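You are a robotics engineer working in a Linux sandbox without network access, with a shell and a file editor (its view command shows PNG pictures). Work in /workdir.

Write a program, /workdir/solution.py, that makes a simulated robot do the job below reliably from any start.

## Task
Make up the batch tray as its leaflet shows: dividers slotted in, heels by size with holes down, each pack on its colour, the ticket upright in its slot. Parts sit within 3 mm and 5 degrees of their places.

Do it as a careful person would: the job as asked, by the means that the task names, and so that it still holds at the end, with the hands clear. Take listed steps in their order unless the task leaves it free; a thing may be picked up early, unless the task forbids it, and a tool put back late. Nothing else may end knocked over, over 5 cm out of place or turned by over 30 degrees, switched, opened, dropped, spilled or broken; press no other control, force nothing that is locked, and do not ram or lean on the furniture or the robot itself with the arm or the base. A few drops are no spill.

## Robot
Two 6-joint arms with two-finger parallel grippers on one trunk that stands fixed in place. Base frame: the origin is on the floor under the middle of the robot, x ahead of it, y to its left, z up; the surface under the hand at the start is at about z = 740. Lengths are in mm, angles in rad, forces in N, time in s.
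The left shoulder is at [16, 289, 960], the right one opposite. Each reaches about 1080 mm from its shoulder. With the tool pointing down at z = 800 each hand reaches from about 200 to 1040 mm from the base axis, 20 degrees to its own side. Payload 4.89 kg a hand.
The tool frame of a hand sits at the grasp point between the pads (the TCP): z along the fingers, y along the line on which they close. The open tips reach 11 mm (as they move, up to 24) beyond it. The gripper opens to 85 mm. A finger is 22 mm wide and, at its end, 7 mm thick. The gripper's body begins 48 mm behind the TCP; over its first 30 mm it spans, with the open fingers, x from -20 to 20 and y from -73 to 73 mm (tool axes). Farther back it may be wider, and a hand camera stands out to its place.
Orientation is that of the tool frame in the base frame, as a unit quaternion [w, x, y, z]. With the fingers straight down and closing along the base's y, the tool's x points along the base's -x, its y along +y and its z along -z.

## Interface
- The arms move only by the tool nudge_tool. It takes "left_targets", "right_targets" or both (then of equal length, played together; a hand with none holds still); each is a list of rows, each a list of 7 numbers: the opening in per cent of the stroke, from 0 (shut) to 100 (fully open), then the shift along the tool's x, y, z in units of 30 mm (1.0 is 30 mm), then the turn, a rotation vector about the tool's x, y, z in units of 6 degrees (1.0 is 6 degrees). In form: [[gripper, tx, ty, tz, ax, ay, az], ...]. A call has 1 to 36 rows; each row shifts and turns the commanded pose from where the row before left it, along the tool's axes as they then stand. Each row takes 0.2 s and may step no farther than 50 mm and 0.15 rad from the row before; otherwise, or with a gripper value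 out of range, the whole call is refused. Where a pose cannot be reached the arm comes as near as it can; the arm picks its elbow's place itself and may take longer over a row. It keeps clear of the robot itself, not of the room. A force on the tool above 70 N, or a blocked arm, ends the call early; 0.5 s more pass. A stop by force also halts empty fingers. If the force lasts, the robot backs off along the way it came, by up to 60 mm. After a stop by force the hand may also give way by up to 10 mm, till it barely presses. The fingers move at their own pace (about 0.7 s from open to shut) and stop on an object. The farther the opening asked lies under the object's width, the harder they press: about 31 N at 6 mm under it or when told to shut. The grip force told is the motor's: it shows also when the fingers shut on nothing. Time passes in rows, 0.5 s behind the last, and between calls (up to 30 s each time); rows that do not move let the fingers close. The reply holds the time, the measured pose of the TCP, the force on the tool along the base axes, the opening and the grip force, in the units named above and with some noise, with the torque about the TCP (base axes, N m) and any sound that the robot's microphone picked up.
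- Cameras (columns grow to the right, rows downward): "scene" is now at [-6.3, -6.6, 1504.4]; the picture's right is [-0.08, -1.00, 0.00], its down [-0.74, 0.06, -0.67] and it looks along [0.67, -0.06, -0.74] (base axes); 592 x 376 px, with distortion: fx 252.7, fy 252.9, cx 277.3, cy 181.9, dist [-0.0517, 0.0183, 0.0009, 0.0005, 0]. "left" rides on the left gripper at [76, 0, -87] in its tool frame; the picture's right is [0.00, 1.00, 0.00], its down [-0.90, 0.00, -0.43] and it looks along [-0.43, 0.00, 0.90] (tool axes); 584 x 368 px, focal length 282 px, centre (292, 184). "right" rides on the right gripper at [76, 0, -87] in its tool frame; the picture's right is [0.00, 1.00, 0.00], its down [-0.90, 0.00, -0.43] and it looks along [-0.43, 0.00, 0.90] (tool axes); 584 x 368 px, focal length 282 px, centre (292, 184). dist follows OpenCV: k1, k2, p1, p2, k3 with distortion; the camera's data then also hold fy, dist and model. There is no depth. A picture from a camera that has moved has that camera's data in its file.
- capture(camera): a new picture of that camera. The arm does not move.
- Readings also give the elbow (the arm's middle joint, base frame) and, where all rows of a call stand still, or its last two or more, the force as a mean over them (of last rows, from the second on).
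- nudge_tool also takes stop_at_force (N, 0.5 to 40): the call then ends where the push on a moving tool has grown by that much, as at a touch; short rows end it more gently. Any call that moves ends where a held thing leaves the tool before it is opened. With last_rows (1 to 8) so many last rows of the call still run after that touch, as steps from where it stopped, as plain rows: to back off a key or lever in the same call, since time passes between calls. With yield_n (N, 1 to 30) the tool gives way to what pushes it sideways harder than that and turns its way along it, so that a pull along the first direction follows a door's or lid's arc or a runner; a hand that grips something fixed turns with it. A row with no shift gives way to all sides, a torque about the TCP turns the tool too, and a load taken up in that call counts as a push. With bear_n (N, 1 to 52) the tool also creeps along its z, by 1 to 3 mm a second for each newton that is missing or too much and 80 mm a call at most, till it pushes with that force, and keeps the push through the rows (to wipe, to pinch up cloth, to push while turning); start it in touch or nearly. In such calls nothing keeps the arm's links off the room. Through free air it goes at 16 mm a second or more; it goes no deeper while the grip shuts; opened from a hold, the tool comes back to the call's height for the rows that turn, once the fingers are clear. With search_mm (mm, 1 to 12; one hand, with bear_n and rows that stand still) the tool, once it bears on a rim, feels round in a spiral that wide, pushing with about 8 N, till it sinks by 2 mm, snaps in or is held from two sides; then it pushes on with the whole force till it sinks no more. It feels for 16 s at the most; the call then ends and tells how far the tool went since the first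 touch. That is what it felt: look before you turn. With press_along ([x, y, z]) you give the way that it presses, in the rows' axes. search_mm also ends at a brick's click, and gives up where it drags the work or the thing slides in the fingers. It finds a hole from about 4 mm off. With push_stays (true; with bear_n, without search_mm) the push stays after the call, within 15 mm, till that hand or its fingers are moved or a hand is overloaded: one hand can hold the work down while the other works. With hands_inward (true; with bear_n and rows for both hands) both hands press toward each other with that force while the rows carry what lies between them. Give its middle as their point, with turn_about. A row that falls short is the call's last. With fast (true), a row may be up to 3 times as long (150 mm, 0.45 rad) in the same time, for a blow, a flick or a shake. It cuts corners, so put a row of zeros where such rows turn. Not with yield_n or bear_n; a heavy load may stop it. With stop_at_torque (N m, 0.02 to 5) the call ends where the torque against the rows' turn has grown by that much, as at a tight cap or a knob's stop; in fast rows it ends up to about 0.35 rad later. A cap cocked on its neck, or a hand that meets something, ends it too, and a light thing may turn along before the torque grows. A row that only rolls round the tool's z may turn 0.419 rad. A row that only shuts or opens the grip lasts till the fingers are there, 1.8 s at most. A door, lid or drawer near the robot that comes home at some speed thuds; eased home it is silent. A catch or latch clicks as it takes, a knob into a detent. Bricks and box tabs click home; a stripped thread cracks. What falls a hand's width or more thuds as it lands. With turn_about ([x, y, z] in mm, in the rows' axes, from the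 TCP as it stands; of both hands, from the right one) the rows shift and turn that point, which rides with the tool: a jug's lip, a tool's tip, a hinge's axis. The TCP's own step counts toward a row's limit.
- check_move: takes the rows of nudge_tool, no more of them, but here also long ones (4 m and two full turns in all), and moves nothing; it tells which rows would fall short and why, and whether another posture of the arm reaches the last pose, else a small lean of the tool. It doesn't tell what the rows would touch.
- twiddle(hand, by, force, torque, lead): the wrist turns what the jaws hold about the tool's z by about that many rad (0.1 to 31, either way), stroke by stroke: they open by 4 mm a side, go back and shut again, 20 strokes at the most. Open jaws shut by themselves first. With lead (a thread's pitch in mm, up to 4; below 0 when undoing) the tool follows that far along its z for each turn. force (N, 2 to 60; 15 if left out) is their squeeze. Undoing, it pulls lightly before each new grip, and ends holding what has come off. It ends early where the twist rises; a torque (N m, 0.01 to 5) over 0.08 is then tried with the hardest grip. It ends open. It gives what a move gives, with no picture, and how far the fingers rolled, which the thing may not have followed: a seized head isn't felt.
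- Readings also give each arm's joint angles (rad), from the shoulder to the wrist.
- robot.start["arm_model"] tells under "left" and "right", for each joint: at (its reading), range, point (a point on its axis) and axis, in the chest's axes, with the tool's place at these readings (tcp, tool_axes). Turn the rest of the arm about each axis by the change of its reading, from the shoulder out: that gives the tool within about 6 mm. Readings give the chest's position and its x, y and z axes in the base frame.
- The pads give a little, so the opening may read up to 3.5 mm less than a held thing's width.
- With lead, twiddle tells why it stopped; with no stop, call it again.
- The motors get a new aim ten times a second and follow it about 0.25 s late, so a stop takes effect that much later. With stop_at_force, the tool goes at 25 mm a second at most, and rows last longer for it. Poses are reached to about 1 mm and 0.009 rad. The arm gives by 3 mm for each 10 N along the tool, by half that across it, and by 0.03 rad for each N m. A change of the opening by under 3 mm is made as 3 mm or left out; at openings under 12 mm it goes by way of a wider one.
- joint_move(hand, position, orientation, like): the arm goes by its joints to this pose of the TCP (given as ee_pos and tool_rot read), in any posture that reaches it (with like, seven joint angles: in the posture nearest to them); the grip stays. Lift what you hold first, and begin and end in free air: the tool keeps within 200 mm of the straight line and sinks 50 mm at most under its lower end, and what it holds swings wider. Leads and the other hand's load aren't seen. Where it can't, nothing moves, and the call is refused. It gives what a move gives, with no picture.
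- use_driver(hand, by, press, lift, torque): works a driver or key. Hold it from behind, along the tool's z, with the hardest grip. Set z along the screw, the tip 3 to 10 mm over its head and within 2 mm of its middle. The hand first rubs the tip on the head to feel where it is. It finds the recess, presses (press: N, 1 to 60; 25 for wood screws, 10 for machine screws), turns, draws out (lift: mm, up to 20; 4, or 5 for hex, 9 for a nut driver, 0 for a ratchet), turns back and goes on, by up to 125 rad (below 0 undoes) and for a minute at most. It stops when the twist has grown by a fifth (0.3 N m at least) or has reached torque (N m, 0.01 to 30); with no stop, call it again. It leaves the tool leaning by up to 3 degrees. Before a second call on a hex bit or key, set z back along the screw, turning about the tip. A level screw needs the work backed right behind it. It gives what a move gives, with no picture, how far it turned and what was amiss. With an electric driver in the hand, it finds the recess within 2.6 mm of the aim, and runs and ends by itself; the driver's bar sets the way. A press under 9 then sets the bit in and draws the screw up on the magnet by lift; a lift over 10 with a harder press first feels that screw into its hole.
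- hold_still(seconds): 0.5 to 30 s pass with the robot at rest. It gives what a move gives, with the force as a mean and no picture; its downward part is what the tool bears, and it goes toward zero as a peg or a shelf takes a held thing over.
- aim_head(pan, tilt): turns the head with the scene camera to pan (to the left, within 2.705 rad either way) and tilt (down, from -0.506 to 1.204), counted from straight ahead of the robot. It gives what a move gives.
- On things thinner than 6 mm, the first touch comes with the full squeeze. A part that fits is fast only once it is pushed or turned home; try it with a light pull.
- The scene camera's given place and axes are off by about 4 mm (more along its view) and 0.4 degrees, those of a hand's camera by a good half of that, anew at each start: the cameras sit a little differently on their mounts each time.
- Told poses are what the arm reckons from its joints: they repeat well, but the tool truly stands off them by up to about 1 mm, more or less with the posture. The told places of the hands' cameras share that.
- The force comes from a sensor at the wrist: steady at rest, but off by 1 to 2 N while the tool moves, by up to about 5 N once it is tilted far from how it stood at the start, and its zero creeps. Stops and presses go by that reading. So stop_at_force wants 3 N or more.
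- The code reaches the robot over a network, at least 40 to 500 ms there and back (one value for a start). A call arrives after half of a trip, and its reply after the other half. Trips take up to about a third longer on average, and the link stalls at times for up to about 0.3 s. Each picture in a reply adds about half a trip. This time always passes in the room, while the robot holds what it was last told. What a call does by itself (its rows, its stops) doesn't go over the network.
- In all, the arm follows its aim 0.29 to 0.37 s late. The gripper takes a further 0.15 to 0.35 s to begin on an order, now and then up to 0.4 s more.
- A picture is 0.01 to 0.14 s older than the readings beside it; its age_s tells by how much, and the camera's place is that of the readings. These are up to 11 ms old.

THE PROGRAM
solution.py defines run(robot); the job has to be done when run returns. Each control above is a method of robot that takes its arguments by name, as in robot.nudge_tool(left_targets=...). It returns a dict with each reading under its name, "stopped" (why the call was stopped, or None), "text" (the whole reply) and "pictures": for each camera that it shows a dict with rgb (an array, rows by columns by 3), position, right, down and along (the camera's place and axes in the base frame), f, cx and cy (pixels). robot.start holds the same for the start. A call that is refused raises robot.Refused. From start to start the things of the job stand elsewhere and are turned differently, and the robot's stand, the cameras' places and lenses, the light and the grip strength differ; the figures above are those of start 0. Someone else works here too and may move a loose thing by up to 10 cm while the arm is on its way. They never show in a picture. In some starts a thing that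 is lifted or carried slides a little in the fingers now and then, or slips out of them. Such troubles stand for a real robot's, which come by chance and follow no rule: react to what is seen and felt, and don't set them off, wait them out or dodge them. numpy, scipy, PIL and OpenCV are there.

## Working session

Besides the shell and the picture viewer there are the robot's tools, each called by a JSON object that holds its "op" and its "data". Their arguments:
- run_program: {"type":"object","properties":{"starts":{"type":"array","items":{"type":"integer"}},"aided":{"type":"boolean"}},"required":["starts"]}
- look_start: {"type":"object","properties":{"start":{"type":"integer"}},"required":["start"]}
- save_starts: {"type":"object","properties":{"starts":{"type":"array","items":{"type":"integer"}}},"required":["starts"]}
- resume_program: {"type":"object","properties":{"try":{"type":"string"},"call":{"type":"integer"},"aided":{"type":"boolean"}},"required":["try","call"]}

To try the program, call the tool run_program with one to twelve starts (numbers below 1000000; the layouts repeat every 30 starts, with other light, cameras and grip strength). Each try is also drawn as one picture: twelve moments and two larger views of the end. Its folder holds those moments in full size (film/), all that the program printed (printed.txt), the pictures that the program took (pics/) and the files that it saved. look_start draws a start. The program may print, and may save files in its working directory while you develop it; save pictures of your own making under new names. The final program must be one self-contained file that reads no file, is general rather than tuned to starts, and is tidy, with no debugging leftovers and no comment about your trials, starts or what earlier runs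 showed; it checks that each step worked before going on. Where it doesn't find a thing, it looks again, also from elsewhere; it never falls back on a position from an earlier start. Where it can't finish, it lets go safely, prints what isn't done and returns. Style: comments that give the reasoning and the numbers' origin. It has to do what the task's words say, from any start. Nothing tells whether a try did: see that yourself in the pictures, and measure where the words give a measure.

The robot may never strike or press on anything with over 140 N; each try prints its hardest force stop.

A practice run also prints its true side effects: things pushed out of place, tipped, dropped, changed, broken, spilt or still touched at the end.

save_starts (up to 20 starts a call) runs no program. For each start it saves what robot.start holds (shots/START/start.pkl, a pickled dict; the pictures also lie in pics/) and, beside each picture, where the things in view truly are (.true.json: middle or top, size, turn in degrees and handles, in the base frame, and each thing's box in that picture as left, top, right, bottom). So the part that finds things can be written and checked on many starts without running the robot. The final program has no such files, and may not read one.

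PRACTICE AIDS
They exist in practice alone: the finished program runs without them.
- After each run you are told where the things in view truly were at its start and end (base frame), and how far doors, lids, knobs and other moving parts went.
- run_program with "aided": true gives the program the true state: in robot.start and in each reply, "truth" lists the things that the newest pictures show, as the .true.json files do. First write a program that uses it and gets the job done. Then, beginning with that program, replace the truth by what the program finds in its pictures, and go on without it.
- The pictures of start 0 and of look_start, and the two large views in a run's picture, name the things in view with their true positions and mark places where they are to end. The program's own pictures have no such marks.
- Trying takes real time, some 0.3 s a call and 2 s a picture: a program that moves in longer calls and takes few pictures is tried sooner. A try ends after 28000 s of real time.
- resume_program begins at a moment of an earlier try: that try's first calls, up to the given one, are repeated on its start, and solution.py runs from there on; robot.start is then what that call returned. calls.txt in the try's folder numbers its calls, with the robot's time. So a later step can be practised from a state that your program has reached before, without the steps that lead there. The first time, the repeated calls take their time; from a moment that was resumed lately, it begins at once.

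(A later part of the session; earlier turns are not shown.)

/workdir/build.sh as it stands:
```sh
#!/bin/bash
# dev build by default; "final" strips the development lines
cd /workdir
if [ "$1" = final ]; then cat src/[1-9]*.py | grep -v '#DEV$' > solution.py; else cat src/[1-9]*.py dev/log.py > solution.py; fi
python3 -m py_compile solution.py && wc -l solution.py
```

```bash
cd /workdir && sed -n 350,690p src/7_job.py
```

```text
        is pushed up to it; the other end then swings down about the place where it touches.
        """
        arms, half, depth = self.arms, kind.half_length, BENCH + RIM - seat[2, 3]
        # A divider's end must stay between its ribs. Its other end stays over the rim even if it has swung in the fingers.
        short, over, inside, rise = (6.0, 20.0, 9.0, 14.0) if kind is TICKET else (2.2, 12.0, 16.0, 30.0)
        slope = rise / (2 * half)

        def tilted(way, back, inside, slope):
            end = frame((way * (half - back), 0, depth), (0, way * slope, 0))
            return seat @ end @ frame((-way * half, 0, -inside)) @ hold

        way = min((1, -1), key=lambda way: Posture(hand, tilted(way, short, -over, slope)).stretch)
        arms.move(hand, tilted(way, short, -over, slope), step=6.0, turn=0.03)
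        left = self.feel(hand, tilted(way, short, inside, slope))
        log('  end in', round(left, 1), arms.reading[hand + '_ft_force'])  #DEV
        # The ticket's slot is a funnel, where it may rub; on the rim it would have stopped the whole way short.
        if left > (inside - 2 if kind is TICKET else 4):
            return None
        inside -= left if left > 2 else 0
        arms.move(hand, tilted(way, -short, inside, slope), step=0.6, stop_at_force=3)
        wall = way * offset(tilted(way, 0, inside, slope) @ inverse(hold), arms.aim[hand] @ inverse(hold))[0]
        log('  at wall', bool(arms.reading['stopped']), round(wall, 1), arms.reading[hand + '_ft_force'])  #DEV
        seat = seat @ frame((way * (wall - (2.0 if kind is TICKET else 0.7)), 0, 0))
        arms.move(hand, tilted(way, 0, inside, 0), step=1.5, turn=0.015, stop_at_force=8)
        log('  level', bool(arms.reading['stopped']), arms.reading[hand + '_ft_force'], arms.reading[hand + '_ft_torque'])  #DEV
        return seat

    def lower(self, part, plan):
        """Carry a held part to its goal and down. Returns its pose, or None if it does not get there."""
        arms, scene, hand, grasp, kind = self.arms, self.scene, plan.hand, plan.grasp, part.kind
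        goal = plan.goal
        self.carry(part, hand, grasp, raised(goal, BENCH + RIM + CLEARANCE - goal[2, 3]) @ grasp.hold)
        if scene.over_tray(goal):
            place, view = inverse(scene.tray) @ goal, arms.view(hand)
            view.hide(apply(arms.pose(hand) @ inverse(grasp.hold), kind.body), margin=8)
            log('  held', true_error(arms, kind, arms.pose(hand) @ inverse(grasp.hold)))  #DEV
            if not self.follow_tray([view]):
                return None
            goal = scene.tray @ place
        tool = goal @ grasp.hold
        if kind.faces and any(within(scene.tray @ place, goal, NEAR_ENOUGH) for place in PLACES[kind]):
            seat = self.slot_in(hand, kind, grasp.hold, goal)
            tool = None if seat is None else seat @ grasp.hold
        else:
            arms.move(hand, raised(tool, arms.aim[hand][2, 3] - tool[2, 3]), step=10.0)
        if tool is None:
            arrived = False
        elif kind.family in ("heel", "pack"):
            fall = Planner(scene, part).fall(grasp, tool)
            # A heel that falls the last few millimetres lands a fifth of that toward its heavy back.
            drift = goal[:3, 0] * fall / 5 * (kind.family == "heel")
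            left = self.feel(hand, frame(-drift) @ raised(tool, fall))
            log('  down: fall', round(fall, 1), 'left', round(left, 1))  #DEV
            arrived = left + fall < 13      # it may have sunk in the fingers, but on a divider it would stop 22 mm up
        else:
            left = self.feel(hand, raised(tool, -8), force=6, slow=12) - 8      # it may have slid up in the fingers
            log('  seated', round(left, 1), arms.reading[hand + '_ft_force'])  #DEV
            # A divider may catch part way down. The ticket may have sunk in the fingers, but outside its slot it would stop 16 mm up.
            arrived = left < (10 if kind is TICKET else 2.5) or not scene.over_tray(goal)
        if arrived:
            return goal
        arms.move(hand, raised(arms.aim[hand], RIM), step=6.0)
        return None

    def deliver(self, part, plan):
        """Put a held part down. If it has slid in the fingers or the tray has moved, it is put aside to be gripped anew."""
        scene, place = self.scene, inverse(self.scene.tray) @ plan.goal
        pose = self.lower(part, plan)
        went_in = pose is not None
        if not went_in:
            print(f"The {part.kind} did not go in.")
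            goals = [(20 + distance(spot, plan.goal) / 50, spot) for spot in scene.resting_places(part)]
            goals += [] if part.home is None else [(0, part.home)]
            goals += [(200, scene.tray @ place)]        # with nowhere else to go, once more
            aside = Planner(scene, part).onward(plan.hand, plan.grasp, goals)
            pose = self.lower(part, aside) if aside else None
            if pose is None:
                raise Trouble(f"the {part.kind} could not be put down")
        self.arms.let_go(plan.hand, RELEASE if part.kind.family in ("heel", "pack") else 14.0)
        self.withdraw(plan.hand)
        if went_in and is_level(pose):
            self.check(part, plan.hand, pose)
        else:
            part.lose((pose @ part.kind.middle)[:3, 3])

    def drag(self, part, plan, place):
        """Slide a part under the finger tips, which press on it lightly."""
        arms, hand = self.arms, plan.hand
        tool = self.hover_over(part, plan)
        self.approach(hand, tool, plan.grasp.width)
        # A touch 5 mm early is on some other thing, which must not be dragged along.
        if self.feel(hand, raised(tool, 14), slow=1) > 3 or self.feel(hand, raised(tool, -4), force=3.0) > 4 + 5:
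            part.shunned.append(tool)
            part.lose(part.pose[:3, 3])
            self.withdraw(hand)
            raise Trouble(f"the fingers met something over the {part.kind}")
        start = arms.aim[hand]
        end = self.scene.tray @ place @ inverse(part.pose) @ start
        pace, push = 1, 4
        if part.kind is CARD and is_level(part.pose):
            # It has far to go. A faster hand needs a harder push to stay in touch, and then gives way by 2 mm.
            pace, push, way = 4, 10, end[:3, 3] - start[:3, 3]
            end = frame(2 * way / max(np.linalg.norm(way), 1)) @ end
        arms.move(hand, *pace * [start], start, end, end, step=2.0 * pace, turn=0.03 * pace,
                  bear_n=push, press_along=(-start[2, :3]).tolist())
        log('  slide:', showd(end, arms.pose(hand)), arms.reading[hand + '_ft_force'])  #DEV
        arms.move(hand, raised(arms.aim[hand], 10), step=4.0)

    def shift(self, part, plan, place):
        """Slide a pack between the fingers: first at its present height, so that an end comes off a divider."""
        arms, hand, middle = self.arms, plan.hand, part.kind.middle
        pose, goal = self.seize(part, plan), self.scene.tray @ place
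        now, then = (pose @ middle)[:3, 3], (goal @ middle)[:3, 3]
        over = flat(*then[:2], now[2] + 1, yaw_of(goal) - yaw_of(pose)) @ frame(-now) @ pose
        arms.move(hand, raised(arms.aim[hand], 1), over @ plan.grasp.hold, step=2.0, turn=0.03, stop_at_force=10)
        self.feel(hand, goal @ plan.grasp.hold)
        log('  slide:', arms.reading[hand + '_ft_force'])  #DEV
        arms.let_go(hand, RELEASE)

    def slide(self, part, plan):
        place, part.slides = inverse(self.scene.tray) @ plan.goal, part.slides + 1
        (self.shift if part.kind.family == "pack" else self.drag)(part, plan, place)
        self.withdraw(plan.hand)
        self.check(part, plan.hand, self.scene.tray @ place)

    # ---- a ticket that has fallen on its face

    def scooping_place(self, card, goals):
        """The best place at the edge that the robot confirms, since the hand comes in low and near the trunk."""
        for hand in HANDS:
            self.park(hand)
        for place, onward in itertools.islice(CardPlanner(self.scene, card).scoops(goals), 60):
            start = hovering(raised(scooping(place, onward.grasp), -SCOOP_DROP))
            if self.arms.reaches(onward.hand, self.overhead(onward.hand, start), start, scooping(place, onward.grasp)):
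                return place, onward
        raise Trouble("there is no place to take the fallen ticket")

    def scoop(self, card, plan):
        """Reach under the ticket's overhanging top, tip it up and grip it."""
        arms, hand = self.arms, plan.hand
        tool = scooping(card.pose, plan.grasp)
        low = raised(tool, -SCOOP_DROP)
        self.park(OTHER[hand])
        self.travel(hand, hovering(low))
        self.approach(hand, low, SCOOP_OPENING)
        there = self.feel(hand, low) < 2
        log('  under', there, showd(low, arms.pose(hand)))  #DEV
        if there:
            arms.move(hand, tool, step=4.0)
        if not (there and arms.shut_on(hand, plan.grasp.width)):
            arms.grip(hand, SCOOP_OPENING)
            self.withdraw(hand)
            raise Trouble("the fingers did not get under the ticket")
        arms.move(hand, raised(tool, 20), step=6.0)

    def shove(self, card, plan):
        """Push a ticket that lies aslant by its edge. The finger tips would only skid on its slope."""
        hand, tool = plan.hand, self.hover_over(card, plan)
        card.shunned.append(tool)       # so that a push that does nothing is not tried twice
        self.approach(hand, tool, 0)
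        if self.feel(hand, tool, force=3.0) < 3:
            self.arms.move(hand, plan.goal @ plan.grasp.hold, step=3.0, stop_at_force=4)
        log('  shove', showd(plan.goal @ plan.grasp.hold, self.arms.pose(hand)), self.arms.reading[hand + '_ft_force'])  #DEV

    def rescue(self, part, goals):
        """It cannot be pinched off the bench. So slide by slide it goes part way over the front edge, to be taken by its faces."""
        card = Part(CARD)
        card.pose, card.shunned = part.pose @ flat(0, 0, 0, np.pi * (part.pose[2, 1] < 0)) @ inverse(TICKET_ON_CARD), part.shunned
        part.lose(card.pose[:3, 3])
        # On the bench its corners come out up to 3 mm off; the lowest thing for it to rest on is 8 mm high.
        height = apply(card.pose, CARD.body)[:, 2].max() - BENCH
        level = height < 6
        part.slides += not level
        if level:
            card.pose = flat(*card.pose[:2, 3], BENCH, yaw_of(card.pose))
        # Off the stand's foot it is slid, and off anything higher it is pushed; every third try goes the other way.
        if not level and (height > 17) == bool(part.slides % 3) and (plan := CardPlanner(self.scene, card).shove()):
            log('  leg shove', plan.hand, round(plan.price, 1), show(card.pose), '->', show(plan.goal))  #DEV
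            self.shove(card, plan)
        else:
            place, onward = self.scooping_place(card, goals)
            log('  rescue at', show(place), onward.hand, onward.price, show(onward.grasp.hold))  #DEV
            if place is card.pose:
                self.scoop(card, onward)
                self.deliver(part, onward)
                return
            plan = CardPlanner(self.scene, card).toward(place, 230 if level else 48)
            if not plan:
                raise Trouble("the fallen ticket cannot be slid toward the bench's edge")
            log('  leg', plan.hand, round(plan.price, 1), show(card.pose), '->', show(plan.goal))  #DEV
            self.drag(card, plan, inverse(self.scene.tray) @ plan.goal)
            part.lose(0.6 * plan.goal[:3, 3] + 0.4 * card.pose[:3, 3])     # it may have stayed behind the fingers
        self.withdraw(plan.hand)
        self.tray_lost = True       # the ticket can push it along with less force than a stop can be set to

    # ---- the steps

    def advance(self, part, places):
        """Do whatever brings a part nearer to one of its places."""
        kind, planner = part.kind, Planner(self.scene, part)
        dump(self, part)  #DEV
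        # A plate's second place is the other way round, and has to be clearly easier to be worth the half turn.
        goals = [(3 * index, self.scene.tray @ place) for index, place in enumerate(places)]
        goal = goals[0][1]
        log(f'{kind} t={self.arms.reading["clock"]} at', show(part.pose), 'off', showd(goal, part.pose))  #DEV
        in_its_cell = distance(part.pose, goal) < 25 and abs(wrap(yaw_of(part.pose) - yaw_of(goal))) < 50 * DEG
        slides = kind.family == "pack" or kind.family == "heel" and is_level(part.pose)
        slide = planner.slide(goal) if slides and in_its_cell else None
        # A slide is the gentler correction; where three have not done it, the part is lifted out again.
        if slide and part.slides < 3:
            return self.slide(part, slide)
        plan = planner.move(goals)
        if not plan or plan.price > 30:
            stopovers = [(price + 10, place) for price, place in planner.stopovers(goals)]
            options = [plan, planner.move(stopovers)]
            if kind.family == "divider" and kind.model(part.pose) is not kind.upright:
                home = [] if part.home is None else [(20, part.home)]
                options.append(planner.relay(goals + home + stopovers))
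            plan = min(filter(None, options), key=lambda plan: plan.price, default=None)
        if not plan and kind is TICKET and kind.model(part.pose) is not kind.upright:
            return self.rescue(part, goals)
        if not plan and not kind.faces and kind.model(part.pose) is kind.upright and (slide := slide or planner.make_room()):
            log('  make room', showd(part.pose, slide.goal))  #DEV
            return self.slide(part, slide)
        if not plan and kind.all_round:
            plan = planner.righting()
        if not plan:
            raise Cornered(f"there is no way to take the {kind}")
        log(f'  plan {type(plan).__name__} {plan.hand} price {plan.price:.1f} grasp {plan.grasp.price:.1f} to', show(inverse(self.scene.tray) @ plan.goal)[[0, 1, 2, 5]])  #DEV
        plan = self.take(part, plan)
        if isinstance(plan, Relay):
            self.hand_over(part, plan)
            plan = plan.onward
        self.deliver(part, plan)

    def set_down(self, hand):
        """After trouble: lower whatever a hand still holds until it touches, and let go. Returns where."""
        if self.arms.load[hand]:
            with contextlib.suppress(Dropped):
                self.feel(hand, raised(self.arms.aim[hand], BENCH - self.arms.aim[hand][2, 3]))
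            point = self.arms.pose(hand)[:3, 3]
            self.arms.let_go(hand, 8.0)
            self.withdraw(hand)
            return point
        return None

    def in_place(self, part, places, limits):
        limits = IN_ITS_SLOT if part.kind.faces else limits
        return part.pose is not None and any(within(self.scene.tray @ place, part.pose, limits) for place in places)

    def bring(self, part, places):
        """Work at a part until it is seen in one of places, which are given in the tray's frame."""
        for attempt in range(MOST_TRIES + 1):
            if self.tray_lost:
                self.find_tray()
            if part.pose is None:
                self.find(part)
            if self.in_place(part, places, NEAR_ENOUGH if attempt < 4 else STILL_GOOD):
                log('  DONE', part.kind, showd(self.scene.tray @ places[0], part.pose)[[0, 1, 5]])  #DEV
                return
            if attempt < MOST_TRIES:
                try:
                    self.advance(part, places)
                except Trouble as trouble:
                    print(f"Trying again, as {trouble}.")
                    log('TROUBLE', trouble)  #DEV
                    for point in [getattr(trouble, "point", None)] + [self.set_down(hand) for hand in HANDS]:
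                        if point is not None:
                            part.lose(point)
                    if isinstance(trouble, Cornered):
                        self.bring_twin(part)
                        part.lose((part.pose @ part.kind.middle)[:3, 3])
        raise Trouble(f"the {part.kind} would not go into its place")

    def bring_twin(self, part):
        """The leaflet leaves the order of two like parts free, and the other may be what is in this one's way."""
        for twin, places in self.undone[1:2]:
            if twin.kind is part.kind and twin is not part:
                self.bring(twin, places)

    def steps(self):
        """The leaflet's order: each part with its places. A plate that is the same at both ends has two."""
        steps = []
        for kind, places in PLACES.items():
            # The nearer divider goes first, so that the other is not carried over it.
            parts = sorted((part for part in self.scene.parts if part.kind is kind),
                           key=lambda part: distance(part.pose, self.scene.tray))
            if kind.family == "heel":       # either heel of a pair may go into either cell
                def price(part, place):
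                    plan = Planner(self.scene, part).move([(0, self.scene.tray @ place)])
                    return plan.price if plan else 100
                parts = min(parts, parts[::-1], key=lambda parts: sum(map(price, parts, places)))
            share = len(places) // len(parts)
            steps += [(part, places[share * index:share * (index + 1)]) for index, part in enumerate(parts)]
        return steps

    def work(self):
        self.set_up()
        steps = self.steps()
        self.undone = list(steps)
        for _ in range(3):
            while self.undone:
                self.bring(*self.undone[0])
                self.undone.pop(0)
            self.inspect()
            self.undone = [step for step in steps if not self.in_place(*step, STILL_GOOD)]
            log('FINAL', [str(part.kind) for part, _ in self.undone], np.array([min(np.linalg.norm(offset(self.scene.tray @ place, part.pose)[:3]) for place in places) for part, places in steps if part.pose is not None]).round(1))  #DEV
            if not self.undone:
                return
        raise Trouble("the last inspection keeps finding parts out of place")

    def clear_hands(self):
        for hand in HANDS:
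            with contextlib.suppress(Trouble):
                self.set_down(hand)
            with contextlib.suppress(Trouble):
                self.park(hand)


def within(place, pose, limits):
    miss = offset(place, pose)
    return np.linalg.norm(miss[:3]) < limits[0] and np.linalg.norm(miss[3:]) < limits[1]


def run(robot):
    job = Job(robot)
    try:
        job.work()
        print("The tray is made up, and every part was seen in its place.")
    except Exception as trouble:        # whatever it is, the hands still have to let go and come clear
        undone = "everything" if job.undone is None else ", ".join(str(part.kind) for part, _ in job.undone)
        print(f"Stopped, as {trouble}. Not done: {undone or 'the last inspection'}.")
        log('FAILED', trouble, __import__('traceback').format_exc())  #DEV
    job.clear_hands()
    log('END', job.arms.reading['clock'])  #DEV
```

```bash
cd /workdir && ./build.sh final && grep -nE '#DEV|log\(|pickle|open\(|dump\(|truth' solution.py; cp solution.py dev/solution_075.py; cp -r src dev/src_ctx15a; python3 -m pyflakes solution.py 2>/dev/null | head
```

```text
2328 solution.py
994:        red, green, blue = np.moveaxis(np.log(cv2.GaussianBlur(view.image, (0, 0), 0.8) + 8), 2, 0)
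```

{"op": "run_program", "data": {"starts": [3060,3061,3062,3063,3064,3065,3066,3067,3068,3069]}}

```text
start 3060: the program ran to its end; ended at 782 s after 307 calls; force stops 0; side effects: none; picture: runs/075_start3060/film.png
truly, at the start (base frame, mm): wooden batch tray middle [651.0, -49.0, 754.0], turned -91.0 degrees; small bare heel middle [510.0, -474.0, 748.0], turned -98.0 degrees; small bare heel middle [734.0, 363.0, 748.0], turned 123.0 degrees; banded pack of grey covers middle [558.0, -315.0, 751.0], turned -101.0 degrees; medium bare heel middle [517.0, 378.0, 749.0], turned 51.0 degrees; medium bare heel middle [597.0, -457.0, 749.0], turned 116.0 degrees; banded pack of white covers middle [850.0, -297.0, 751.0], turned -16.0 degrees; large bare heel middle [702.0, -458.0, 751.0], turned 8.0 degrees; large bare heel middle [601.0, 346.0, 751.0], turned 88.0 degrees; banded pack of red covers middle [707.0, -313.0, 751.0], turned -106.0 degrees; long divider middle [690.0, 260.0, 757.0], turned -12.0 degrees; short divider middle [678.0, 201.0, 757.0], turned -12.0 degrees; long divider middle [684.0, 230.0, 757.0], turned -12.0 degrees; short divider middle [671.0, 172.0, 757.0], turned -12.0 degrees; yellow batch ticket middle [825.0, 22.0, 775.0], turned -95.0 degrees; feed plate middle [610.0, -610.0, 761.0], turned 0.0 degrees
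truly, at the end (base frame, mm): wooden batch tray middle [649.0, -47.0, 754.0], turned -90.0 degrees; small bare heel middle [566.0, -10.0, 754.0], turned -90.0 degrees; small bare heel middle [566.0, 72.0, 754.0], turned -90.0 degrees; banded pack of grey covers middle [563.0, -129.0, 757.0], turned -90.0 degrees; medium bare heel middle [643.0, 73.0, 756.0], turned -90.0 degrees; medium bare heel middle [643.0, -10.0, 756.0], turned -90.0 degrees; banded pack of white covers middle [642.0, -129.0, 757.0], turned -90.0 degrees; large bare heel middle [720.0, -12.0, 757.0], turned -90.0 degrees; large bare heel middle [721.0, 72.0, 757.0], turned -90.0 degrees; banded pack of red covers middle [721.0, -130.0, 757.0], turned -91.0 degrees; long divider middle [603.0, -47.0, 757.0], turned -90.0 degrees; short divider middle [642.0, -52.0, 757.0], turned 0.0 degrees; long divider middle [681.0, -48.0, 757.0], turned -90.0 degrees; short divider middle [643.0, 31.0, 757.0], turned 180.0 degrees; yellow batch ticket middle [774.0, -131.0, 779.0], turned -90.0 degrees; address label middle [703.0, 485.0, 815.0], turned -90.0 degrees
The short divider did not go in.
Trying again, as the part has left the fingers.
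The tray is made up, and every part was seen in its place.

start 3061: the program ran to its end; ended at 712 s after 300 calls; force stops 0; side effects: none; picture: runs/075_start3061/film.png
truly, at the start (base frame, mm): wooden batch tray middle [707.0, -110.0, 754.0], turned -90.0 degrees; small bare heel middle [622.0, -439.0, 748.0], turned 100.0 degrees; small bare heel middle [901.0, 251.0, 748.0], turned 88.0 degrees; banded pack of grey covers middle [532.0, -361.0, 751.0], turned 65.0 degrees; medium bare heel middle [697.0, 421.0, 749.0], turned -81.0 degrees; medium bare heel middle [626.0, -524.0, 749.0], turned 30.0 degrees; banded pack of white covers middle [850.0, -395.0, 751.0], turned 134.0 degrees; large bare heel middle [812.0, -551.0, 751.0], turned 165.0 degrees; large bare heel middle [725.0, 297.0, 751.0], turned -90.0 degrees; banded pack of red covers middle [708.0, -384.0, 751.0], turned -82.0 degrees; long divider middle [681.0, 197.0, 757.0], turned -1.0 degrees; short divider middle [680.0, 137.0, 757.0], turned -1.0 degrees; long divider middle [680.0, 167.0, 757.0], turned -1.0 degrees; short divider middle [679.0, 107.0, 757.0], turned -1.0 degrees; yellow batch ticket middle [894.0, 49.0, 775.0], turned -84.0 degrees; feed plate middle [660.0, -660.0, 761.0], turned 0.0 degrees
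truly, at the end (base frame, mm): wooden batch tray middle [707.0, -109.0, 754.0], turned -90.0 degrees; small bare heel middle [622.0, -72.0, 754.0], turned -89.0 degrees; small bare heel middle [622.0, 10.0, 754.0], turned -90.0 degrees; banded pack of grey covers middle [622.0, -190.0, 757.0], turned -89.0 degrees; medium bare heel middle [700.0, -72.0, 756.0], turned -89.0 degrees; medium bare heel middle [700.0, 9.0, 756.0], turned -88.0 degrees; banded pack of white covers middle [699.0, -191.0, 757.0], turned -89.0 degrees; large bare heel middle [778.0, -72.0, 757.0], turned -92.0 degrees; large bare heel middle [778.0, 10.0, 757.0], turned -89.0 degrees; banded pack of red covers middle [778.0, -190.0, 757.0], turned -90.0 degrees; long divider middle [661.0, -109.0, 757.0], turned -90.0 degrees; short divider middle [700.0, -113.0, 757.0], turned 0.0 degrees; long divider middle [739.0, -109.0, 757.0], turned -90.0 degrees; short divider middle [700.0, -31.0, 757.0], turned 0.0 degrees; yellow batch ticket middle [832.0, -190.0, 779.0], turned -90.0 degrees; address label middle [753.0, 435.0, 815.0], turned -90.0 degrees
The tray is made up, and every part was seen in its place.

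start 3062: the program ran to its end; ended at 668 s after 307 calls; force stops 0; side effects: none; picture: runs/075_start3062/film.png
truly, at the start (base frame, mm): wooden batch tray middle [580.0, -2.0, 754.0], turned -94.0 degrees; small bare heel middle [637.0, -486.0, 748.0], turned 179.0 degrees; small bare heel middle [783.0, 368.0, 748.0], turned 154.0 degrees; banded pack of grey covers middle [508.0, -286.0, 751.0], turned -63.0 degrees; medium bare heel middle [454.0, 351.0, 749.0], turned 101.0 degrees; medium bare heel middle [628.0, -416.0, 749.0], turned -2.0 degrees; banded pack of white covers middle [785.0, -286.0, 751.0], turned -70.0 degrees; large bare heel middle [743.0, -417.0, 751.0], turned 40.0 degrees; large bare heel middle [549.0, 380.0, 751.0], turned -78.0 degrees; banded pack of red covers middle [625.0, -297.0, 751.0], turned -84.0 degrees; long divider middle [618.0, 299.0, 757.0], turned -2.0 degrees; short divider middle [617.0, 239.0, 757.0], turned -2.0 degrees; long divider middle [617.0, 269.0, 757.0], turned -2.0 degrees; short divider middle [616.0, 209.0, 757.0], turned -2.0 degrees; yellow batch ticket middle [766.0, 61.0, 775.0], turned -77.0 degrees; feed plate middle [560.0, -560.0, 761.0], turned 0.0 degrees
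truly, at the end (base frame, mm): wooden batch tray middle [578.0, 3.0, 754.0], turned -94.0 degrees; small bare heel middle [496.0, 46.0, 754.0], turned -93.0 degrees; small bare heel middle [501.0, 128.0, 754.0], turned -94.0 degrees; banded pack of grey covers middle [487.0, -73.0, 757.0], turned -94.0 degrees; medium bare heel middle [579.0, 123.0, 756.0], turned -92.0 degrees; medium bare heel middle [572.0, 39.0, 756.0], turned -94.0 degrees; banded pack of white covers middle [565.0, -80.0, 757.0], turned -94.0 degrees; large bare heel middle [652.0, 35.0, 757.0], turned -94.0 degrees; large bare heel middle [657.0, 117.0, 757.0], turned -93.0 degrees; banded pack of red covers middle [643.0, -84.0, 757.0], turned -95.0 degrees; long divider middle [532.0, 6.0, 757.0], turned -94.0 degrees; short divider middle [571.0, -1.0, 757.0], turned -4.0 degrees; long divider middle [610.0, 0.0, 757.0], turned -94.0 degrees; short divider middle [576.0, 81.0, 757.0], turned -4.0 degrees; yellow batch ticket middle [698.0, -87.0, 779.0], turned -94.0 degrees; address label middle [653.0, 535.0, 815.0], turned -90.0 degrees
The long divider did not go in.
Trying again, as the part has left the fingers.
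The tray is made up, and every part was seen in its place.

start 3063: the program ran to its end; ended at 662 s after 313 calls; force stops 0; side effects: none; picture: runs/075_start3063/film.png
truly, at the start (base frame, mm): wooden batch tray middle [632.0, 52.0, 754.0], turned -90.0 degrees; small bare heel middle [540.0, -433.0, 748.0], turned -35.0 degrees; small bare heel middle [830.0, 427.0, 748.0], turned 67.0 degrees; banded pack of grey covers middle [495.0, -282.0, 751.0], turned 114.0 degrees; medium bare heel middle [520.0, 455.0, 749.0], turned -133.0 degrees; medium bare heel middle [675.0, -427.0, 749.0], turned 66.0 degrees; banded pack of white covers middle [954.0, -183.0, 751.0], turned 70.0 degrees; large bare heel middle [849.0, -282.0, 751.0], turned -2.0 degrees; large bare heel middle [611.0, 480.0, 751.0], turned 83.0 degrees; banded pack of red covers middle [709.0, -253.0, 751.0], turned -82.0 degrees; long divider middle [631.0, 356.0, 757.0], turned -2.0 degrees; short divider middle [629.0, 296.0, 757.0], turned -2.0 degrees; long divider middle [630.0, 326.0, 757.0], turned -2.0 degrees; short divider middle [627.0, 266.0, 757.0], turned -2.0 degrees; yellow batch ticket middle [812.0, 141.0, 775.0], turned -84.0 degrees; divider rack middle [629.0, 311.0, 747.0], turned -92.0 degrees
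truly, at the end (base frame, mm): wooden batch tray middle [630.0, 54.0, 754.0], turned -89.0 degrees; small bare heel middle [545.0, 91.0, 754.0], turned -90.0 degrees; small bare heel middle [545.0, 174.0, 754.0], turned -90.0 degrees; banded pack of grey covers middle [545.0, -27.0, 757.0], turned -90.0 degrees; medium bare heel middle [622.0, 173.0, 756.0], turned -90.0 degrees; medium bare heel middle [622.0, 92.0, 756.0], turned -89.0 degrees; banded pack of white covers middle [625.0, -27.0, 757.0], turned -90.0 degrees; large bare heel middle [701.0, 92.0, 757.0], turned -90.0 degrees; large bare heel middle [700.0, 175.0, 757.0], turned -90.0 degrees; banded pack of red covers middle [701.0, -28.0, 757.0], turned -90.0 degrees; long divider middle [584.0, 54.0, 757.0], turned -89.0 degrees; short divider middle [623.0, 50.0, 757.0], turned 0.0 degrees; long divider middle [662.0, 54.0, 757.0], turned -90.0 degrees; short divider middle [622.0, 132.0, 757.0], turned 0.0 degrees; yellow batch ticket middle [756.0, -28.0, 779.0], turned -90.0 degrees; star nut middle [513.0, -650.0, 749.0], turned -90.0 degrees
Trying again, as the fingers did not get hold of the red pack.
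The tray is made up, and every part was seen in its place.

start 3064: the program ran to its end; ended at 633 s after 268 calls; force stops 0; side effects: none; picture: runs/075_start3064/film.png
truly, at the start (base frame, mm): wooden batch tray middle [657.0, -60.0, 754.0], turned -90.0 degrees; small bare heel middle [555.0, -516.0, 748.0], turned -100.0 degrees; small bare heel middle [849.0, 308.0, 748.0], turned -7.0 degrees; banded pack of grey covers middle [517.0, -400.0, 751.0], turned 105.0 degrees; medium bare heel middle [525.0, 355.0, 749.0], turned 112.0 degrees; medium bare heel middle [633.0, -514.0, 749.0], turned 130.0 degrees; banded pack of white covers middle [806.0, -289.0, 751.0], turned 15.0 degrees; large bare heel middle [743.0, -409.0, 751.0], turned 91.0 degrees; large bare heel middle [657.0, 343.0, 751.0], turned -134.0 degrees; banded pack of red covers middle [643.0, -321.0, 751.0], turned -65.0 degrees; long divider middle [683.0, 256.0, 757.0], turned 3.0 degrees; short divider middle [686.0, 196.0, 757.0], turned 3.0 degrees; long divider middle [685.0, 226.0, 757.0], turned 3.0 degrees; short divider middle [688.0, 166.0, 757.0], turned 3.0 degrees; yellow batch ticket middle [844.0, -52.0, 775.0], turned -59.0 degrees; feed plate middle [610.0, -610.0, 761.0], turned 0.0 degrees
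truly, at the end (base frame, mm): wooden batch tray middle [655.0, -57.0, 754.0], turned -90.0 degrees; small bare heel middle [571.0, -21.0, 754.0], turned -90.0 degrees; small bare heel middle [571.0, 61.0, 754.0], turned -90.0 degrees; banded pack of grey covers middle [570.0, -139.0, 757.0], turned -90.0 degrees; medium bare heel middle [648.0, 63.0, 756.0], turned -92.0 degrees; medium bare heel middle [649.0, -20.0, 756.0], turned -90.0 degrees; banded pack of white covers middle [649.0, -139.0, 757.0], turned -90.0 degrees; large bare heel middle [727.0, -20.0, 757.0], turned -90.0 degrees; large bare heel middle [726.0, 62.0, 757.0], turned -90.0 degrees; banded pack of red covers middle [726.0, -140.0, 757.0], turned -90.0 degrees; long divider middle [610.0, -57.0, 757.0], turned -90.0 degrees; short divider middle [649.0, -61.0, 757.0], turned 0.0 degrees; long divider middle [688.0, -57.0, 757.0], turned -90.0 degrees; short divider middle [649.0, 21.0, 757.0], turned 0.0 degrees; yellow batch ticket middle [780.0, -140.0, 779.0], turned -90.0 degrees; address label middle [703.0, 485.0, 815.0], turned -90.0 degrees
The tray is made up, and every part was seen in its place.

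start 3065: the program ran to its end; ended at 633 s after 299 calls; force stops 0; side effects: none; picture: runs/075_start3065/film.png
truly, at the start (base frame, mm): wooden batch tray middle [648.0, 52.0, 754.0], turned -89.0 degrees; small bare heel middle [544.0, -431.0, 748.0], turned 3.0 degrees; small bare heel middle [835.0, 435.0, 748.0], turned 142.0 degrees; banded pack of grey covers middle [642.0, -288.0, 751.0], turned -84.0 degrees; medium bare heel middle [519.0, 447.0, 749.0], turned 50.0 degrees; medium bare heel middle [640.0, -406.0, 749.0], turned 42.0 degrees; banded pack of white covers middle [771.0, -182.0, 751.0], turned 169.0 degrees; large bare heel middle [757.0, -351.0, 751.0], turned -59.0 degrees; large bare heel middle [659.0, 437.0, 751.0], turned -134.0 degrees; banded pack of red covers middle [877.0, -355.0, 751.0], turned -82.0 degrees; long divider middle [678.0, 350.0, 757.0], turned 5.0 degrees; short divider middle [684.0, 290.0, 757.0], turned 5.0 degrees; long divider middle [681.0, 320.0, 757.0], turned 5.0 degrees; short divider middle [687.0, 260.0, 757.0], turned 5.0 degrees; yellow batch ticket middle [846.0, 163.0, 775.0], turned -94.0 degrees; divider rack middle [682.0, 305.0, 747.0], turned -85.0 degrees
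truly, at the end (base frame, mm): wooden batch tray middle [649.0, 55.0, 754.0], turned -88.0 degrees; small bare heel middle [563.0, 89.0, 754.0], turned -88.0 degrees; small bare heel middle [561.0, 172.0, 754.0], turned -89.0 degrees; banded pack of grey covers middle [565.0, -30.0, 757.0], turned -88.0 degrees; medium bare heel middle [638.0, 173.0, 756.0], turned -89.0 degrees; medium bare heel middle [640.0, 91.0, 756.0], turned -91.0 degrees; banded pack of white covers middle [645.0, -27.0, 757.0], turned -88.0 degrees; large bare heel middle [717.0, 94.0, 757.0], turned -88.0 degrees; large bare heel middle [715.0, 175.0, 757.0], turned -86.0 degrees; banded pack of red covers middle [722.0, -24.0, 757.0], turned -89.0 degrees; long divider middle [602.0, 53.0, 757.0], turned -88.0 degrees; short divider middle [642.0, 51.0, 757.0], turned -178.0 degrees; long divider middle [680.0, 56.0, 757.0], turned -88.0 degrees; short divider middle [639.0, 133.0, 757.0], turned 2.0 degrees; yellow batch ticket middle [777.0, -24.0, 779.0], turned -88.0 degrees; star nut middle [513.0, -650.0, 749.0], turned -90.0 degrees
Trying again, as the part has left the fingers.
Trying again, as the fingers did not get hold of the white pack.
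The tray is made up, and every part was seen in its place.

start 3066: the program ran to its end; ended at 923 s after 398 calls; force stops 0; side effects: none; picture: runs/075_start3066/film.png
truly, at the start (base frame, mm): wooden batch tray middle [782.0, -2.0, 754.0], turned -86.0 degrees; small bare heel middle [654.0, -310.0, 748.0], turned -157.0 degrees; small bare heel middle [914.0, 420.0, 748.0], turned 156.0 degrees; banded pack of grey covers middle [729.0, -289.0, 751.0], turned 95.0 degrees; medium bare heel middle [701.0, 416.0, 749.0], turned 91.0 degrees; medium bare heel middle [684.0, -437.0, 749.0], turned 26.0 degrees; banded pack of white covers middle [956.0, -289.0, 751.0], turned 145.0 degrees; large bare heel middle [971.0, -418.0, 751.0], turned -55.0 degrees; large bare heel middle [814.0, 406.0, 751.0], turned -66.0 degrees; banded pack of red covers middle [830.0, -285.0, 751.0], turned -77.0 degrees; long divider middle [828.0, 306.0, 757.0], turned -1.0 degrees; short divider middle [827.0, 246.0, 757.0], turned -1.0 degrees; long divider middle [828.0, 276.0, 757.0], turned -1.0 degrees; short divider middle [826.0, 216.0, 757.0], turned -1.0 degrees; yellow batch ticket middle [975.0, 52.0, 775.0], turned -110.0 degrees; feed plate middle [760.0, -560.0, 761.0], turned 0.0 degrees
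truly, at the end (base frame, mm): wooden batch tray middle [781.0, 0.0, 754.0], turned -86.0 degrees; small bare heel middle [693.0, 33.0, 754.0], turned -86.0 degrees; small bare heel middle [688.0, 113.0, 754.0], turned -86.0 degrees; banded pack of grey covers middle [700.0, -88.0, 757.0], turned -86.0 degrees; medium bare heel middle [766.0, 118.0, 756.0], turned -85.0 degrees; medium bare heel middle [771.0, 37.0, 756.0], turned -86.0 degrees; banded pack of white covers middle [779.0, -82.0, 757.0], turned -87.0 degrees; large bare heel middle [849.0, 43.0, 757.0], turned -89.0 degrees; large bare heel middle [843.0, 122.0, 757.0], turned -85.0 degrees; banded pack of red covers middle [856.0, -76.0, 757.0], turned -87.0 degrees; long divider middle [735.0, -3.0, 757.0], turned -86.0 degrees; short divider middle [774.0, -4.0, 757.0], turned 4.0 degrees; long divider middle [812.0, 2.0, 757.0], turned -86.0 degrees; short divider middle [769.0, 77.0, 757.0], turned 4.0 degrees; yellow batch ticket middle [911.0, -73.0, 779.0], turned -86.0 degrees; star nut middle [663.0, -700.0, 749.0], turned -90.0 degrees
The tray is made up, and every part was seen in its place.

start 3067: the program ran to its end; ended at 679 s after 260 calls; force stops 0; side effects: none; picture: runs/075_start3067/film.png
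truly, at the start (base frame, mm): wooden batch tray middle [590.0, -23.0, 754.0], turned -89.0 degrees; small bare heel middle [522.0, -466.0, 748.0], turned -124.0 degrees; small bare heel middle [727.0, 365.0, 748.0], turned -138.0 degrees; banded pack of grey covers middle [697.0, -269.0, 751.0], turned -7.0 degrees; medium bare heel middle [526.0, 392.0, 749.0], turned 55.0 degrees; medium bare heel middle [655.0, -391.0, 749.0], turned 89.0 degrees; banded pack of white covers middle [839.0, -345.0, 751.0], turned -102.0 degrees; large bare heel middle [746.0, -414.0, 751.0], turned 96.0 degrees; large bare heel middle [632.0, 410.0, 751.0], turned -5.0 degrees; banded pack of red covers middle [538.0, -281.0, 751.0], turned -175.0 degrees; long divider middle [624.0, 294.0, 757.0], turned -3.0 degrees; short divider middle [620.0, 234.0, 757.0], turned -3.0 degrees; long divider middle [622.0, 264.0, 757.0], turned -3.0 degrees; short divider middle [619.0, 204.0, 757.0], turned -3.0 degrees; yellow batch ticket middle [767.0, 116.0, 775.0], turned -77.0 degrees; ticket stand middle [767.0, 116.0, 751.0], turned -77.0 degrees
truly, at the end (base frame, mm): wooden batch tray middle [588.0, -21.0, 754.0], turned -88.0 degrees; small bare heel middle [502.0, 13.0, 754.0], turned -88.0 degrees; small bare heel middle [499.0, 96.0, 754.0], turned -89.0 degrees; banded pack of grey covers middle [505.0, -106.0, 757.0], turned -89.0 degrees; medium bare heel middle [578.0, 98.0, 756.0], turned -87.0 degrees; medium bare heel middle [580.0, 15.0, 756.0], turned -89.0 degrees; banded pack of white covers middle [582.0, -103.0, 757.0], turned -89.0 degrees; large bare heel middle [655.0, 99.0, 757.0], turned -86.0 degrees; large bare heel middle [657.0, 17.0, 757.0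], turned -88.0 degrees; banded pack of red covers middle [660.0, -101.0, 757.0], turned -88.0 degrees; long divider middle [542.0, -22.0, 757.0], turned -88.0 degrees; short divider middle [581.0, -25.0, 757.0], turned 2.0 degrees; long divider middle [619.0, -20.0, 757.0], turned -88.0 degrees; short divider middle [579.0, 56.0, 757.0], turned 2.0 degrees; yellow batch ticket middle [715.0, -100.0, 779.0], turned -89.0 degrees; address label middle [653.0, 535.0, 815.0], turned -90.0 degrees
The tray is made up, and every part was seen in its place.

start 3068: the program ran to its end; ended at 608 s after 288 calls; force stops 0; side effects: none; picture: runs/075_start3068/film.png
truly, at the start (base frame, mm): wooden batch tray middle [743.0, 56.0, 754.0], turned -87.0 degrees; small bare heel middle [620.0, -400.0, 748.0], turned -51.0 degrees; small bare heel middle [1016.0, 476.0, 748.0], turned -95.0 degrees; banded pack of grey covers middle [630.0, -228.0, 751.0], turned 9.0 degrees; medium bare heel middle [619.0, 509.0, 749.0], turned -33.0 degrees; medium bare heel middle [725.0, -365.0, 749.0], turned -80.0 degrees; banded pack of white covers middle [877.0, -210.0, 751.0], turned -32.0 degrees; large bare heel middle [822.0, -375.0, 751.0], turned 76.0 degrees; large bare heel middle [781.0, 434.0, 751.0], turned -84.0 degrees; banded pack of red covers middle [750.0, -232.0, 751.0], turned -86.0 degrees; long divider middle [749.0, 352.0, 757.0], turned 1.0 degrees; short divider middle [750.0, 292.0, 757.0], turned 1.0 degrees; long divider middle [749.0, 322.0, 757.0], turned 1.0 degrees; short divider middle [751.0, 262.0, 757.0], turned 1.0 degrees; yellow batch ticket middle [928.0, 36.0, 775.0], turned -96.0 degrees; divider rack middle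 [750.0, 307.0, 747.0], turned -89.0 degrees
truly, at the end (base frame, mm): wooden batch tray middle [741.0, 56.0, 754.0], turned -86.0 degrees; small bare heel middle [654.0, 87.0, 754.0], turned -86.0 degrees; small bare heel middle [648.0, 168.0, 754.0], turned -86.0 degrees; banded pack of grey covers middle [661.0, -31.0, 757.0], turned -86.0 degrees; medium bare heel middle [727.0, 175.0, 756.0], turned -86.0 degrees; medium bare heel middle [732.0, 92.0, 756.0], turned -87.0 degrees; banded pack of white covers middle [739.0, -26.0, 757.0], turned -86.0 degrees; large bare heel middle [811.0, 97.0, 757.0], turned -86.0 degrees; large bare heel middle [805.0, 179.0, 757.0], turned -87.0 degrees; banded pack of red covers middle [817.0, -21.0, 757.0], turned -86.0 degrees; long divider middle [696.0, 53.0, 757.0], turned -86.0 degrees; short divider middle [735.0, 52.0, 757.0], turned 4.0 degrees; long divider middle [773.0, 58.0, 757.0], turned -86.0 degrees; short divider middle [730.0, 134.0, 757.0], turned 4.0 degrees; yellow batch ticket middle [871.0, -18.0, 779.0], turned -86.0 degrees; star nut middle [613.0, -650.0, 749.0], turned -90.0 degrees
The tray is made up, and every part was seen in its place.

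start 3069: the program ran to its end; ended at 752 s after 304 calls; force stops 0; side effects: none; picture: runs/075_start3069/film.png
truly, at the start (base frame, mm): wooden batch tray middle [757.0, 40.0, 754.0], turned -90.0 degrees; small bare heel middle [664.0, -380.0, 748.0], turned -4.0 degrees; small bare heel middle [905.0, 465.0, 748.0], turned -172.0 degrees; banded pack of grey covers middle [582.0, 93.0, 751.0], turned -88.0 degrees; medium bare heel middle [663.0, 529.0, 749.0], turned 180.0 degrees; medium bare heel middle [856.0, -337.0, 749.0], turned 87.0 degrees; banded pack of white covers middle [988.0, -287.0, 751.0], turned -166.0 degrees; large bare heel middle [783.0, -339.0, 751.0], turned 101.0 degrees; large bare heel middle [670.0, 353.0, 751.0], turned -6.0 degrees; banded pack of red covers middle [786.0, -214.0, 751.0], turned 7.0 degrees; long divider middle [880.0, 353.0, 757.0], turned -6.0 degrees; short divider middle [874.0, 293.0, 757.0], turned -6.0 degrees; long divider middle [877.0, 323.0, 757.0], turned -6.0 degrees; short divider middle [871.0, 264.0, 757.0], turned -6.0 degrees; yellow batch ticket middle [954.0, 37.0, 775.0], turned -92.0 degrees; divider rack middle [876.0, 308.0, 747.0], turned -96.0 degrees
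truly, at the end (base frame, mm): wooden batch tray middle [757.0, 41.0, 754.0], turned -90.0 degrees; small bare heel middle [671.0, 78.0, 754.0], turned -90.0 degrees; small bare heel middle [670.0, 159.0, 754.0], turned -90.0 degrees; banded pack of grey covers middle [672.0, -43.0, 757.0], turned -90.0 degrees; medium bare heel middle [749.0, 159.0, 756.0], turned -90.0 degrees; medium bare heel middle [750.0, 78.0, 756.0], turned -89.0 degrees; banded pack of white covers middle [750.0, -41.0, 757.0], turned -89.0 degrees; large bare heel middle [827.0, 78.0, 757.0], turned -89.0 degrees; large bare heel middle [827.0, 160.0, 757.0], turned -89.0 degrees; banded pack of red covers middle [827.0, -41.0, 757.0], turned -89.0 degrees; long divider middle [711.0, 40.0, 757.0], turned -90.0 degrees; short divider middle [750.0, 37.0, 757.0], turned 0.0 degrees; long divider middle [788.0, 41.0, 757.0], turned -90.0 degrees; short divider middle [749.0, 118.0, 757.0], turned 0.0 degrees; yellow batch ticket middle [883.0, -40.0, 779.0], turned -90.0 degrees; star nut middle [613.0, -650.0, 749.0], turned -90.0 degrees
The tray is made up, and every part was seen in its place.
```

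```bash
cd /workdir && head -2 dev/r066.txt && cat dev/score.py && cat > dev/r075.txt <<'E'
3060 649 -47 -90, 566 -10 -90, 566 72 -90, 563 -129 -90, 643 73 -90, 643 -10 -90, 642 -129 -90, 720 -12 -90, 721 72 -90, 721 -130 -91, 603 -47 -90, 642 -52 0, 681 -48 -90, 643 31 180, 774 -131 -90
3061 707 -109 -90, 622 -72 -89, 622 10 -90, 622 -190 -89, 700 -72 -89, 700 9 -88, 699 -191 -89, 778 -72 -92, 778 10 -89, 778 -190 -90, 661 -109 -90, 700 -113 0, 739 -109 -90, 700 -31 0, 832 -190 -90
3062 578 3 -94, 496 46 -93, 501 128 -94, 487 -73 -94, 579 123 -92, 572 39 -94, 565 -80 -94, 652 35 -94, 657 117 -93, 643 -84 -95, 532 6 -94, 571 -1 -4, 610 0 -94, 576 81 -4, 698 -87 -94
3063 630 54 -89, 545 91 -90, 545 174 -90, 545 -27 -90, 622 173 -90, 622 92 -89, 625 -27 -90, 701 92 -90, 700 175 -90, 701 -28 -90, 584 54 -89, 623 50 0, 662 54 -90, 622 132 0, 756 -28 -90
3064 655 -57 -90, 571 -21 -90, 571 61 -90, 570 -139 -90, 648 63 -92, 649 -20 -90, 649 -139 -90, 727 -20 -90, 726 62 -90, 726 -140 -90, 610 -57 -90, 649 -61 0, 688 -57 -90, 649 21 0, 780 -140 -90
3065 649 55 -88, 563 89 -88, 561 172 -89, 565 -30 -88, 638 173 -89, 640 91 -91, 645 -27 -88, 717 94 -88, 715 175 -86, 722 -24 -89, 602 53 -88, 642 51 -178, 680 56 -88, 639 133 2, 777 -24 -88
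3066 781 0 -86, 693 33 -86, 688 113 -86, 700 -88 -86, 766 118 -85, 771 37 -86, 779 -82 -87, 849 43 -89, 843 122 -85, 856 -76 -87, 735 -3 -86, 774 -4 4, 812 2 -86, 769 77 4, 911 -73 -86
3067 588 -21 -88, 502 13 -88, 499 96 -89, 505 -106 -89, 578 98 -87, 580 15 -89, 582 -103 -89, 655 99 -86, 657 17 -88, 660 -101 -88, 542 -22 -88, 581 -25 2, 619 -20 -88, 579 56 2, 715 -100 -89
3068 741 56 -86, 654 87 -86, 648 168 -86, 661 -31 -86, 727 175 -86, 732 92 -87, 739 -26 -86, 811 97 -86, 805 179 -87, 817 -21 -86, 696 53 -86, 735 52 4, 773 58 -86, 730 134 4, 871 -18 -86
3069 757 41 -90, 671 78 -90, 670 159 -90, 672 -43 -90, 749 159 -90, 750 78 -89, 750 -41 -89, 827 78 -89, 827 160 -89, 827 -41 -89, 711 40 -90, 750 37 0, 788 41 -90, 749 118 0, 883 -40 -90
E
python3 dev/score.py dev/r075.txt
```

```text
3040 707 -60 -90, 621 -24 -90, 620 59 -90, 622 -143 -90, 699 60 -88, 699 -23 -90, 699 -142 -90, 777 -22 -89, 777 60 -89, 778 -140 -90, 738 -60 -90, 699 18 0, 661 -60 -90, 700 -64 0, 832 -140 -90
3041 642 66 -89, 558 102 -90, 556 183 -89, 559 -18 -88, 634 185 -90, 633 103 -89, 635 -17 -87, 712 104 -88, 711 185 -89, 714 -13 -91, 674 66 -89, 634 144 1, 595 65 -89, 635 62 1, 768 -15 -89
import sys,numpy as np
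# rows: start, then x y yaw of: tray s s grey m m white l l red L S L S ticket
P={'s':[(-119,-78),(-37,-78)],'m':[(-119,0),(-37,0)],'l':[(-119,78),(-37,78)],'grey':[(82,-78)],'white':[(82,0)],'red':[(82,78)],'L':[(0,39),(0,-39)],'S':[(-78,0),(4,0)],'T':[(82,132)]}
K='s s grey m m white l l red L S L S T'.split()
for line in open(sys.argv[1]):
    a=np.array(line.replace(',',' ').split(),float)
    if not len(a): continue
    st=int(a[0]); a=a[1:].reshape(-1,3); assert len(a)==15,(st,len(a))
    def errs(dy):
        t=np.radians(a[0,2]+dy); R=np.array([[np.cos(t),np.sin(t)],[-np.sin(t),np.cos(t)]]); out=[]
        for k,p in zip(K,a[1:]):
            q=R@(p[:2]-a[0,:2])+[0,7]; e=min((q-np.array(g) for g in P[k]),key=np.linalg.norm)
            d=p[2]-a[0,2]-dy-(90 if k=='S' else 0); m=180 if k in'LST' else 360
            out.append((*e,(d+m/2)%m-m/2))
        return np.array(out)
    dy=min(np.linspace(-.5,.5,21),key=lambda d:(errs(d)[:,:2]**2).sum())
    s=f'{st}'
    for d in (0,dy):
        e=errs(d); n=np.linalg.norm(e[:,:2],axis=1); s+=f' | yaw{d:+.2f}: worst {n.max():.1f} mm ({K[n.argmax()]}) {np.abs(e[:,2]).max():.1f} deg'
    print(s, np.round(n,1))
    ALL=globals().setdefault('ALL',[]); ALL.append(e)
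A=np.array(ALL)
for i,k in enumerate(K): print(f'{k:6}','mean',A[:,i].mean(0).round(2),'sd',A[:,i].std(0).round(2))
if len(sys.argv)>2:
    for k in ('red','grey','white'): print(k,[tuple(float(v) for v in r.round(1)) for r in A[:,K.index(k)]])
3060 | yaw+0.00: worst 2.0 mm (s) 1.0 deg | yaw-0.50: worst 1.8 mm (s) 0.5 deg [1.8 1.2 0.8 0.9 0.7 0.7 1.4 0.6 1.8 0.4 1.1 0.7 0.3 1.2]
3061 | yaw+0.00: worst 1.0 mm (white) 2.0 deg | yaw+0.00: worst 1.0 mm (white) 2.0 deg [0. 0. 1. 0. 1. 1. 0. 0. 1. 0. 0. 0. 0. 1.]
3062 | yaw+0.00: worst 2.1 mm (m) 2.0 deg | yaw+0.10: worst 2.1 mm (m) 1.9 deg [0.4 0.6 0.6 0.8 2.1 1.7 0.7 0.1 0.4 0.2 0.5 0.8 0.4 0.9]
3063 | yaw+0.00: worst 3.2 mm (s) 1.0 deg | yaw-0.50: worst 2.0 mm (s) 0.5 deg [0.8 2.  1.9 0.1 1.3 1.7 0.5 1.4 0.9 0.4 0.1 0.3 0.3 1.1]
3064 | yaw+0.00: worst 1.4 mm (s) 2.0 deg | yaw-0.10: worst 1.5 mm (s) 1.9 deg [1.5 1.4 0.2 1.  0.9 1.1 0.9 0.2 0.9 1.  1.  1.  0.9 0.8]
3065 | yaw+0.00: worst 1.9 mm (grey) 3.0 deg | yaw-0.20: worst 1.8 mm (l) 2.8 deg [0.3 1.  1.7 0.8 1.1 0.5 1.8 1.7 0.9 1.2 0.3 1.  0.6 1.1]
3066 | yaw+0.00: worst 2.1 mm (s) 3.0 deg | yaw-0.20: worst 1.9 mm (s) 2.8 deg [1.9 0.3 1.7 0.3 0.8 0.5 1.4 1.7 1.7 0.1 0.5 0.9 0.4 0.6]
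3067 | yaw+0.00: worst 1.9 mm (red) 2.0 deg | yaw-0.50: worst 1.3 mm (l) 2.5 deg [0.8 1.  0.8 0.3 0.8 1.2 1.2 1.3 1.1 0.2 0.2 1.  0.8 0.3]
3068 | yaw+0.00: worst 2.0 mm (l) 1.0 deg | yaw-0.45: worst 1.7 mm (s) 0.6 deg [0.7 1.7 0.3 0.8 0.6 0.3 1.5 0.5 0.5 0.9 0.9 0.1 1.  0.2]
3069 | yaw+0.00: worst 2.2 mm (s) 1.0 deg | yaw+0.45: worst 1.7 mm (red) 0.6 deg [1.  1.1 1.5 0.9 0.3 0.6 0.9 0.6 1.7 0.6 0.1 1.  1.  0.4]
s      mean [0.01 0.2  0.29] sd [0.85 0.66 0.47]
s      mean [ 0.05  0.   -0.11] sd [0.89 0.78 0.42]
grey   mean [ 0.09 -0.58  0.09] sd [0.85 0.59 0.47]
m      mean [-0.17 -0.04  0.29] sd [0.64 0.18 1.12]
m      mean [ 0.29 -0.14 -0.01] sd [0.73 0.69 1.15]
white  mean [-0.03 -0.    0.09] sd [0.65 0.82 0.54]
l      mean [ 0.14 -0.07 -0.11] sd [0.7  0.9  1.38]
l      mean [ 0.18 -0.3   0.59] sd [0.79 0.56 0.77]
red    mean [-0.07 -0.35 -0.21] sd [0.7  0.9  0.58]
L      mean [0.13 0.07 0.19] sd [0.31 0.54 0.3 ]
S      mean [0.02 0.16 0.09] sd [0.42 0.39 0.34]
L      mean [ 0.18 -0.27  0.09] sd [0.32 0.64 0.34]
S      mean [0.16 0.06 0.09] sd [0.43 0.47 0.34]
T      mean [ 0.2   0.27 -0.01] sd [0.69 0.31 0.35]
```

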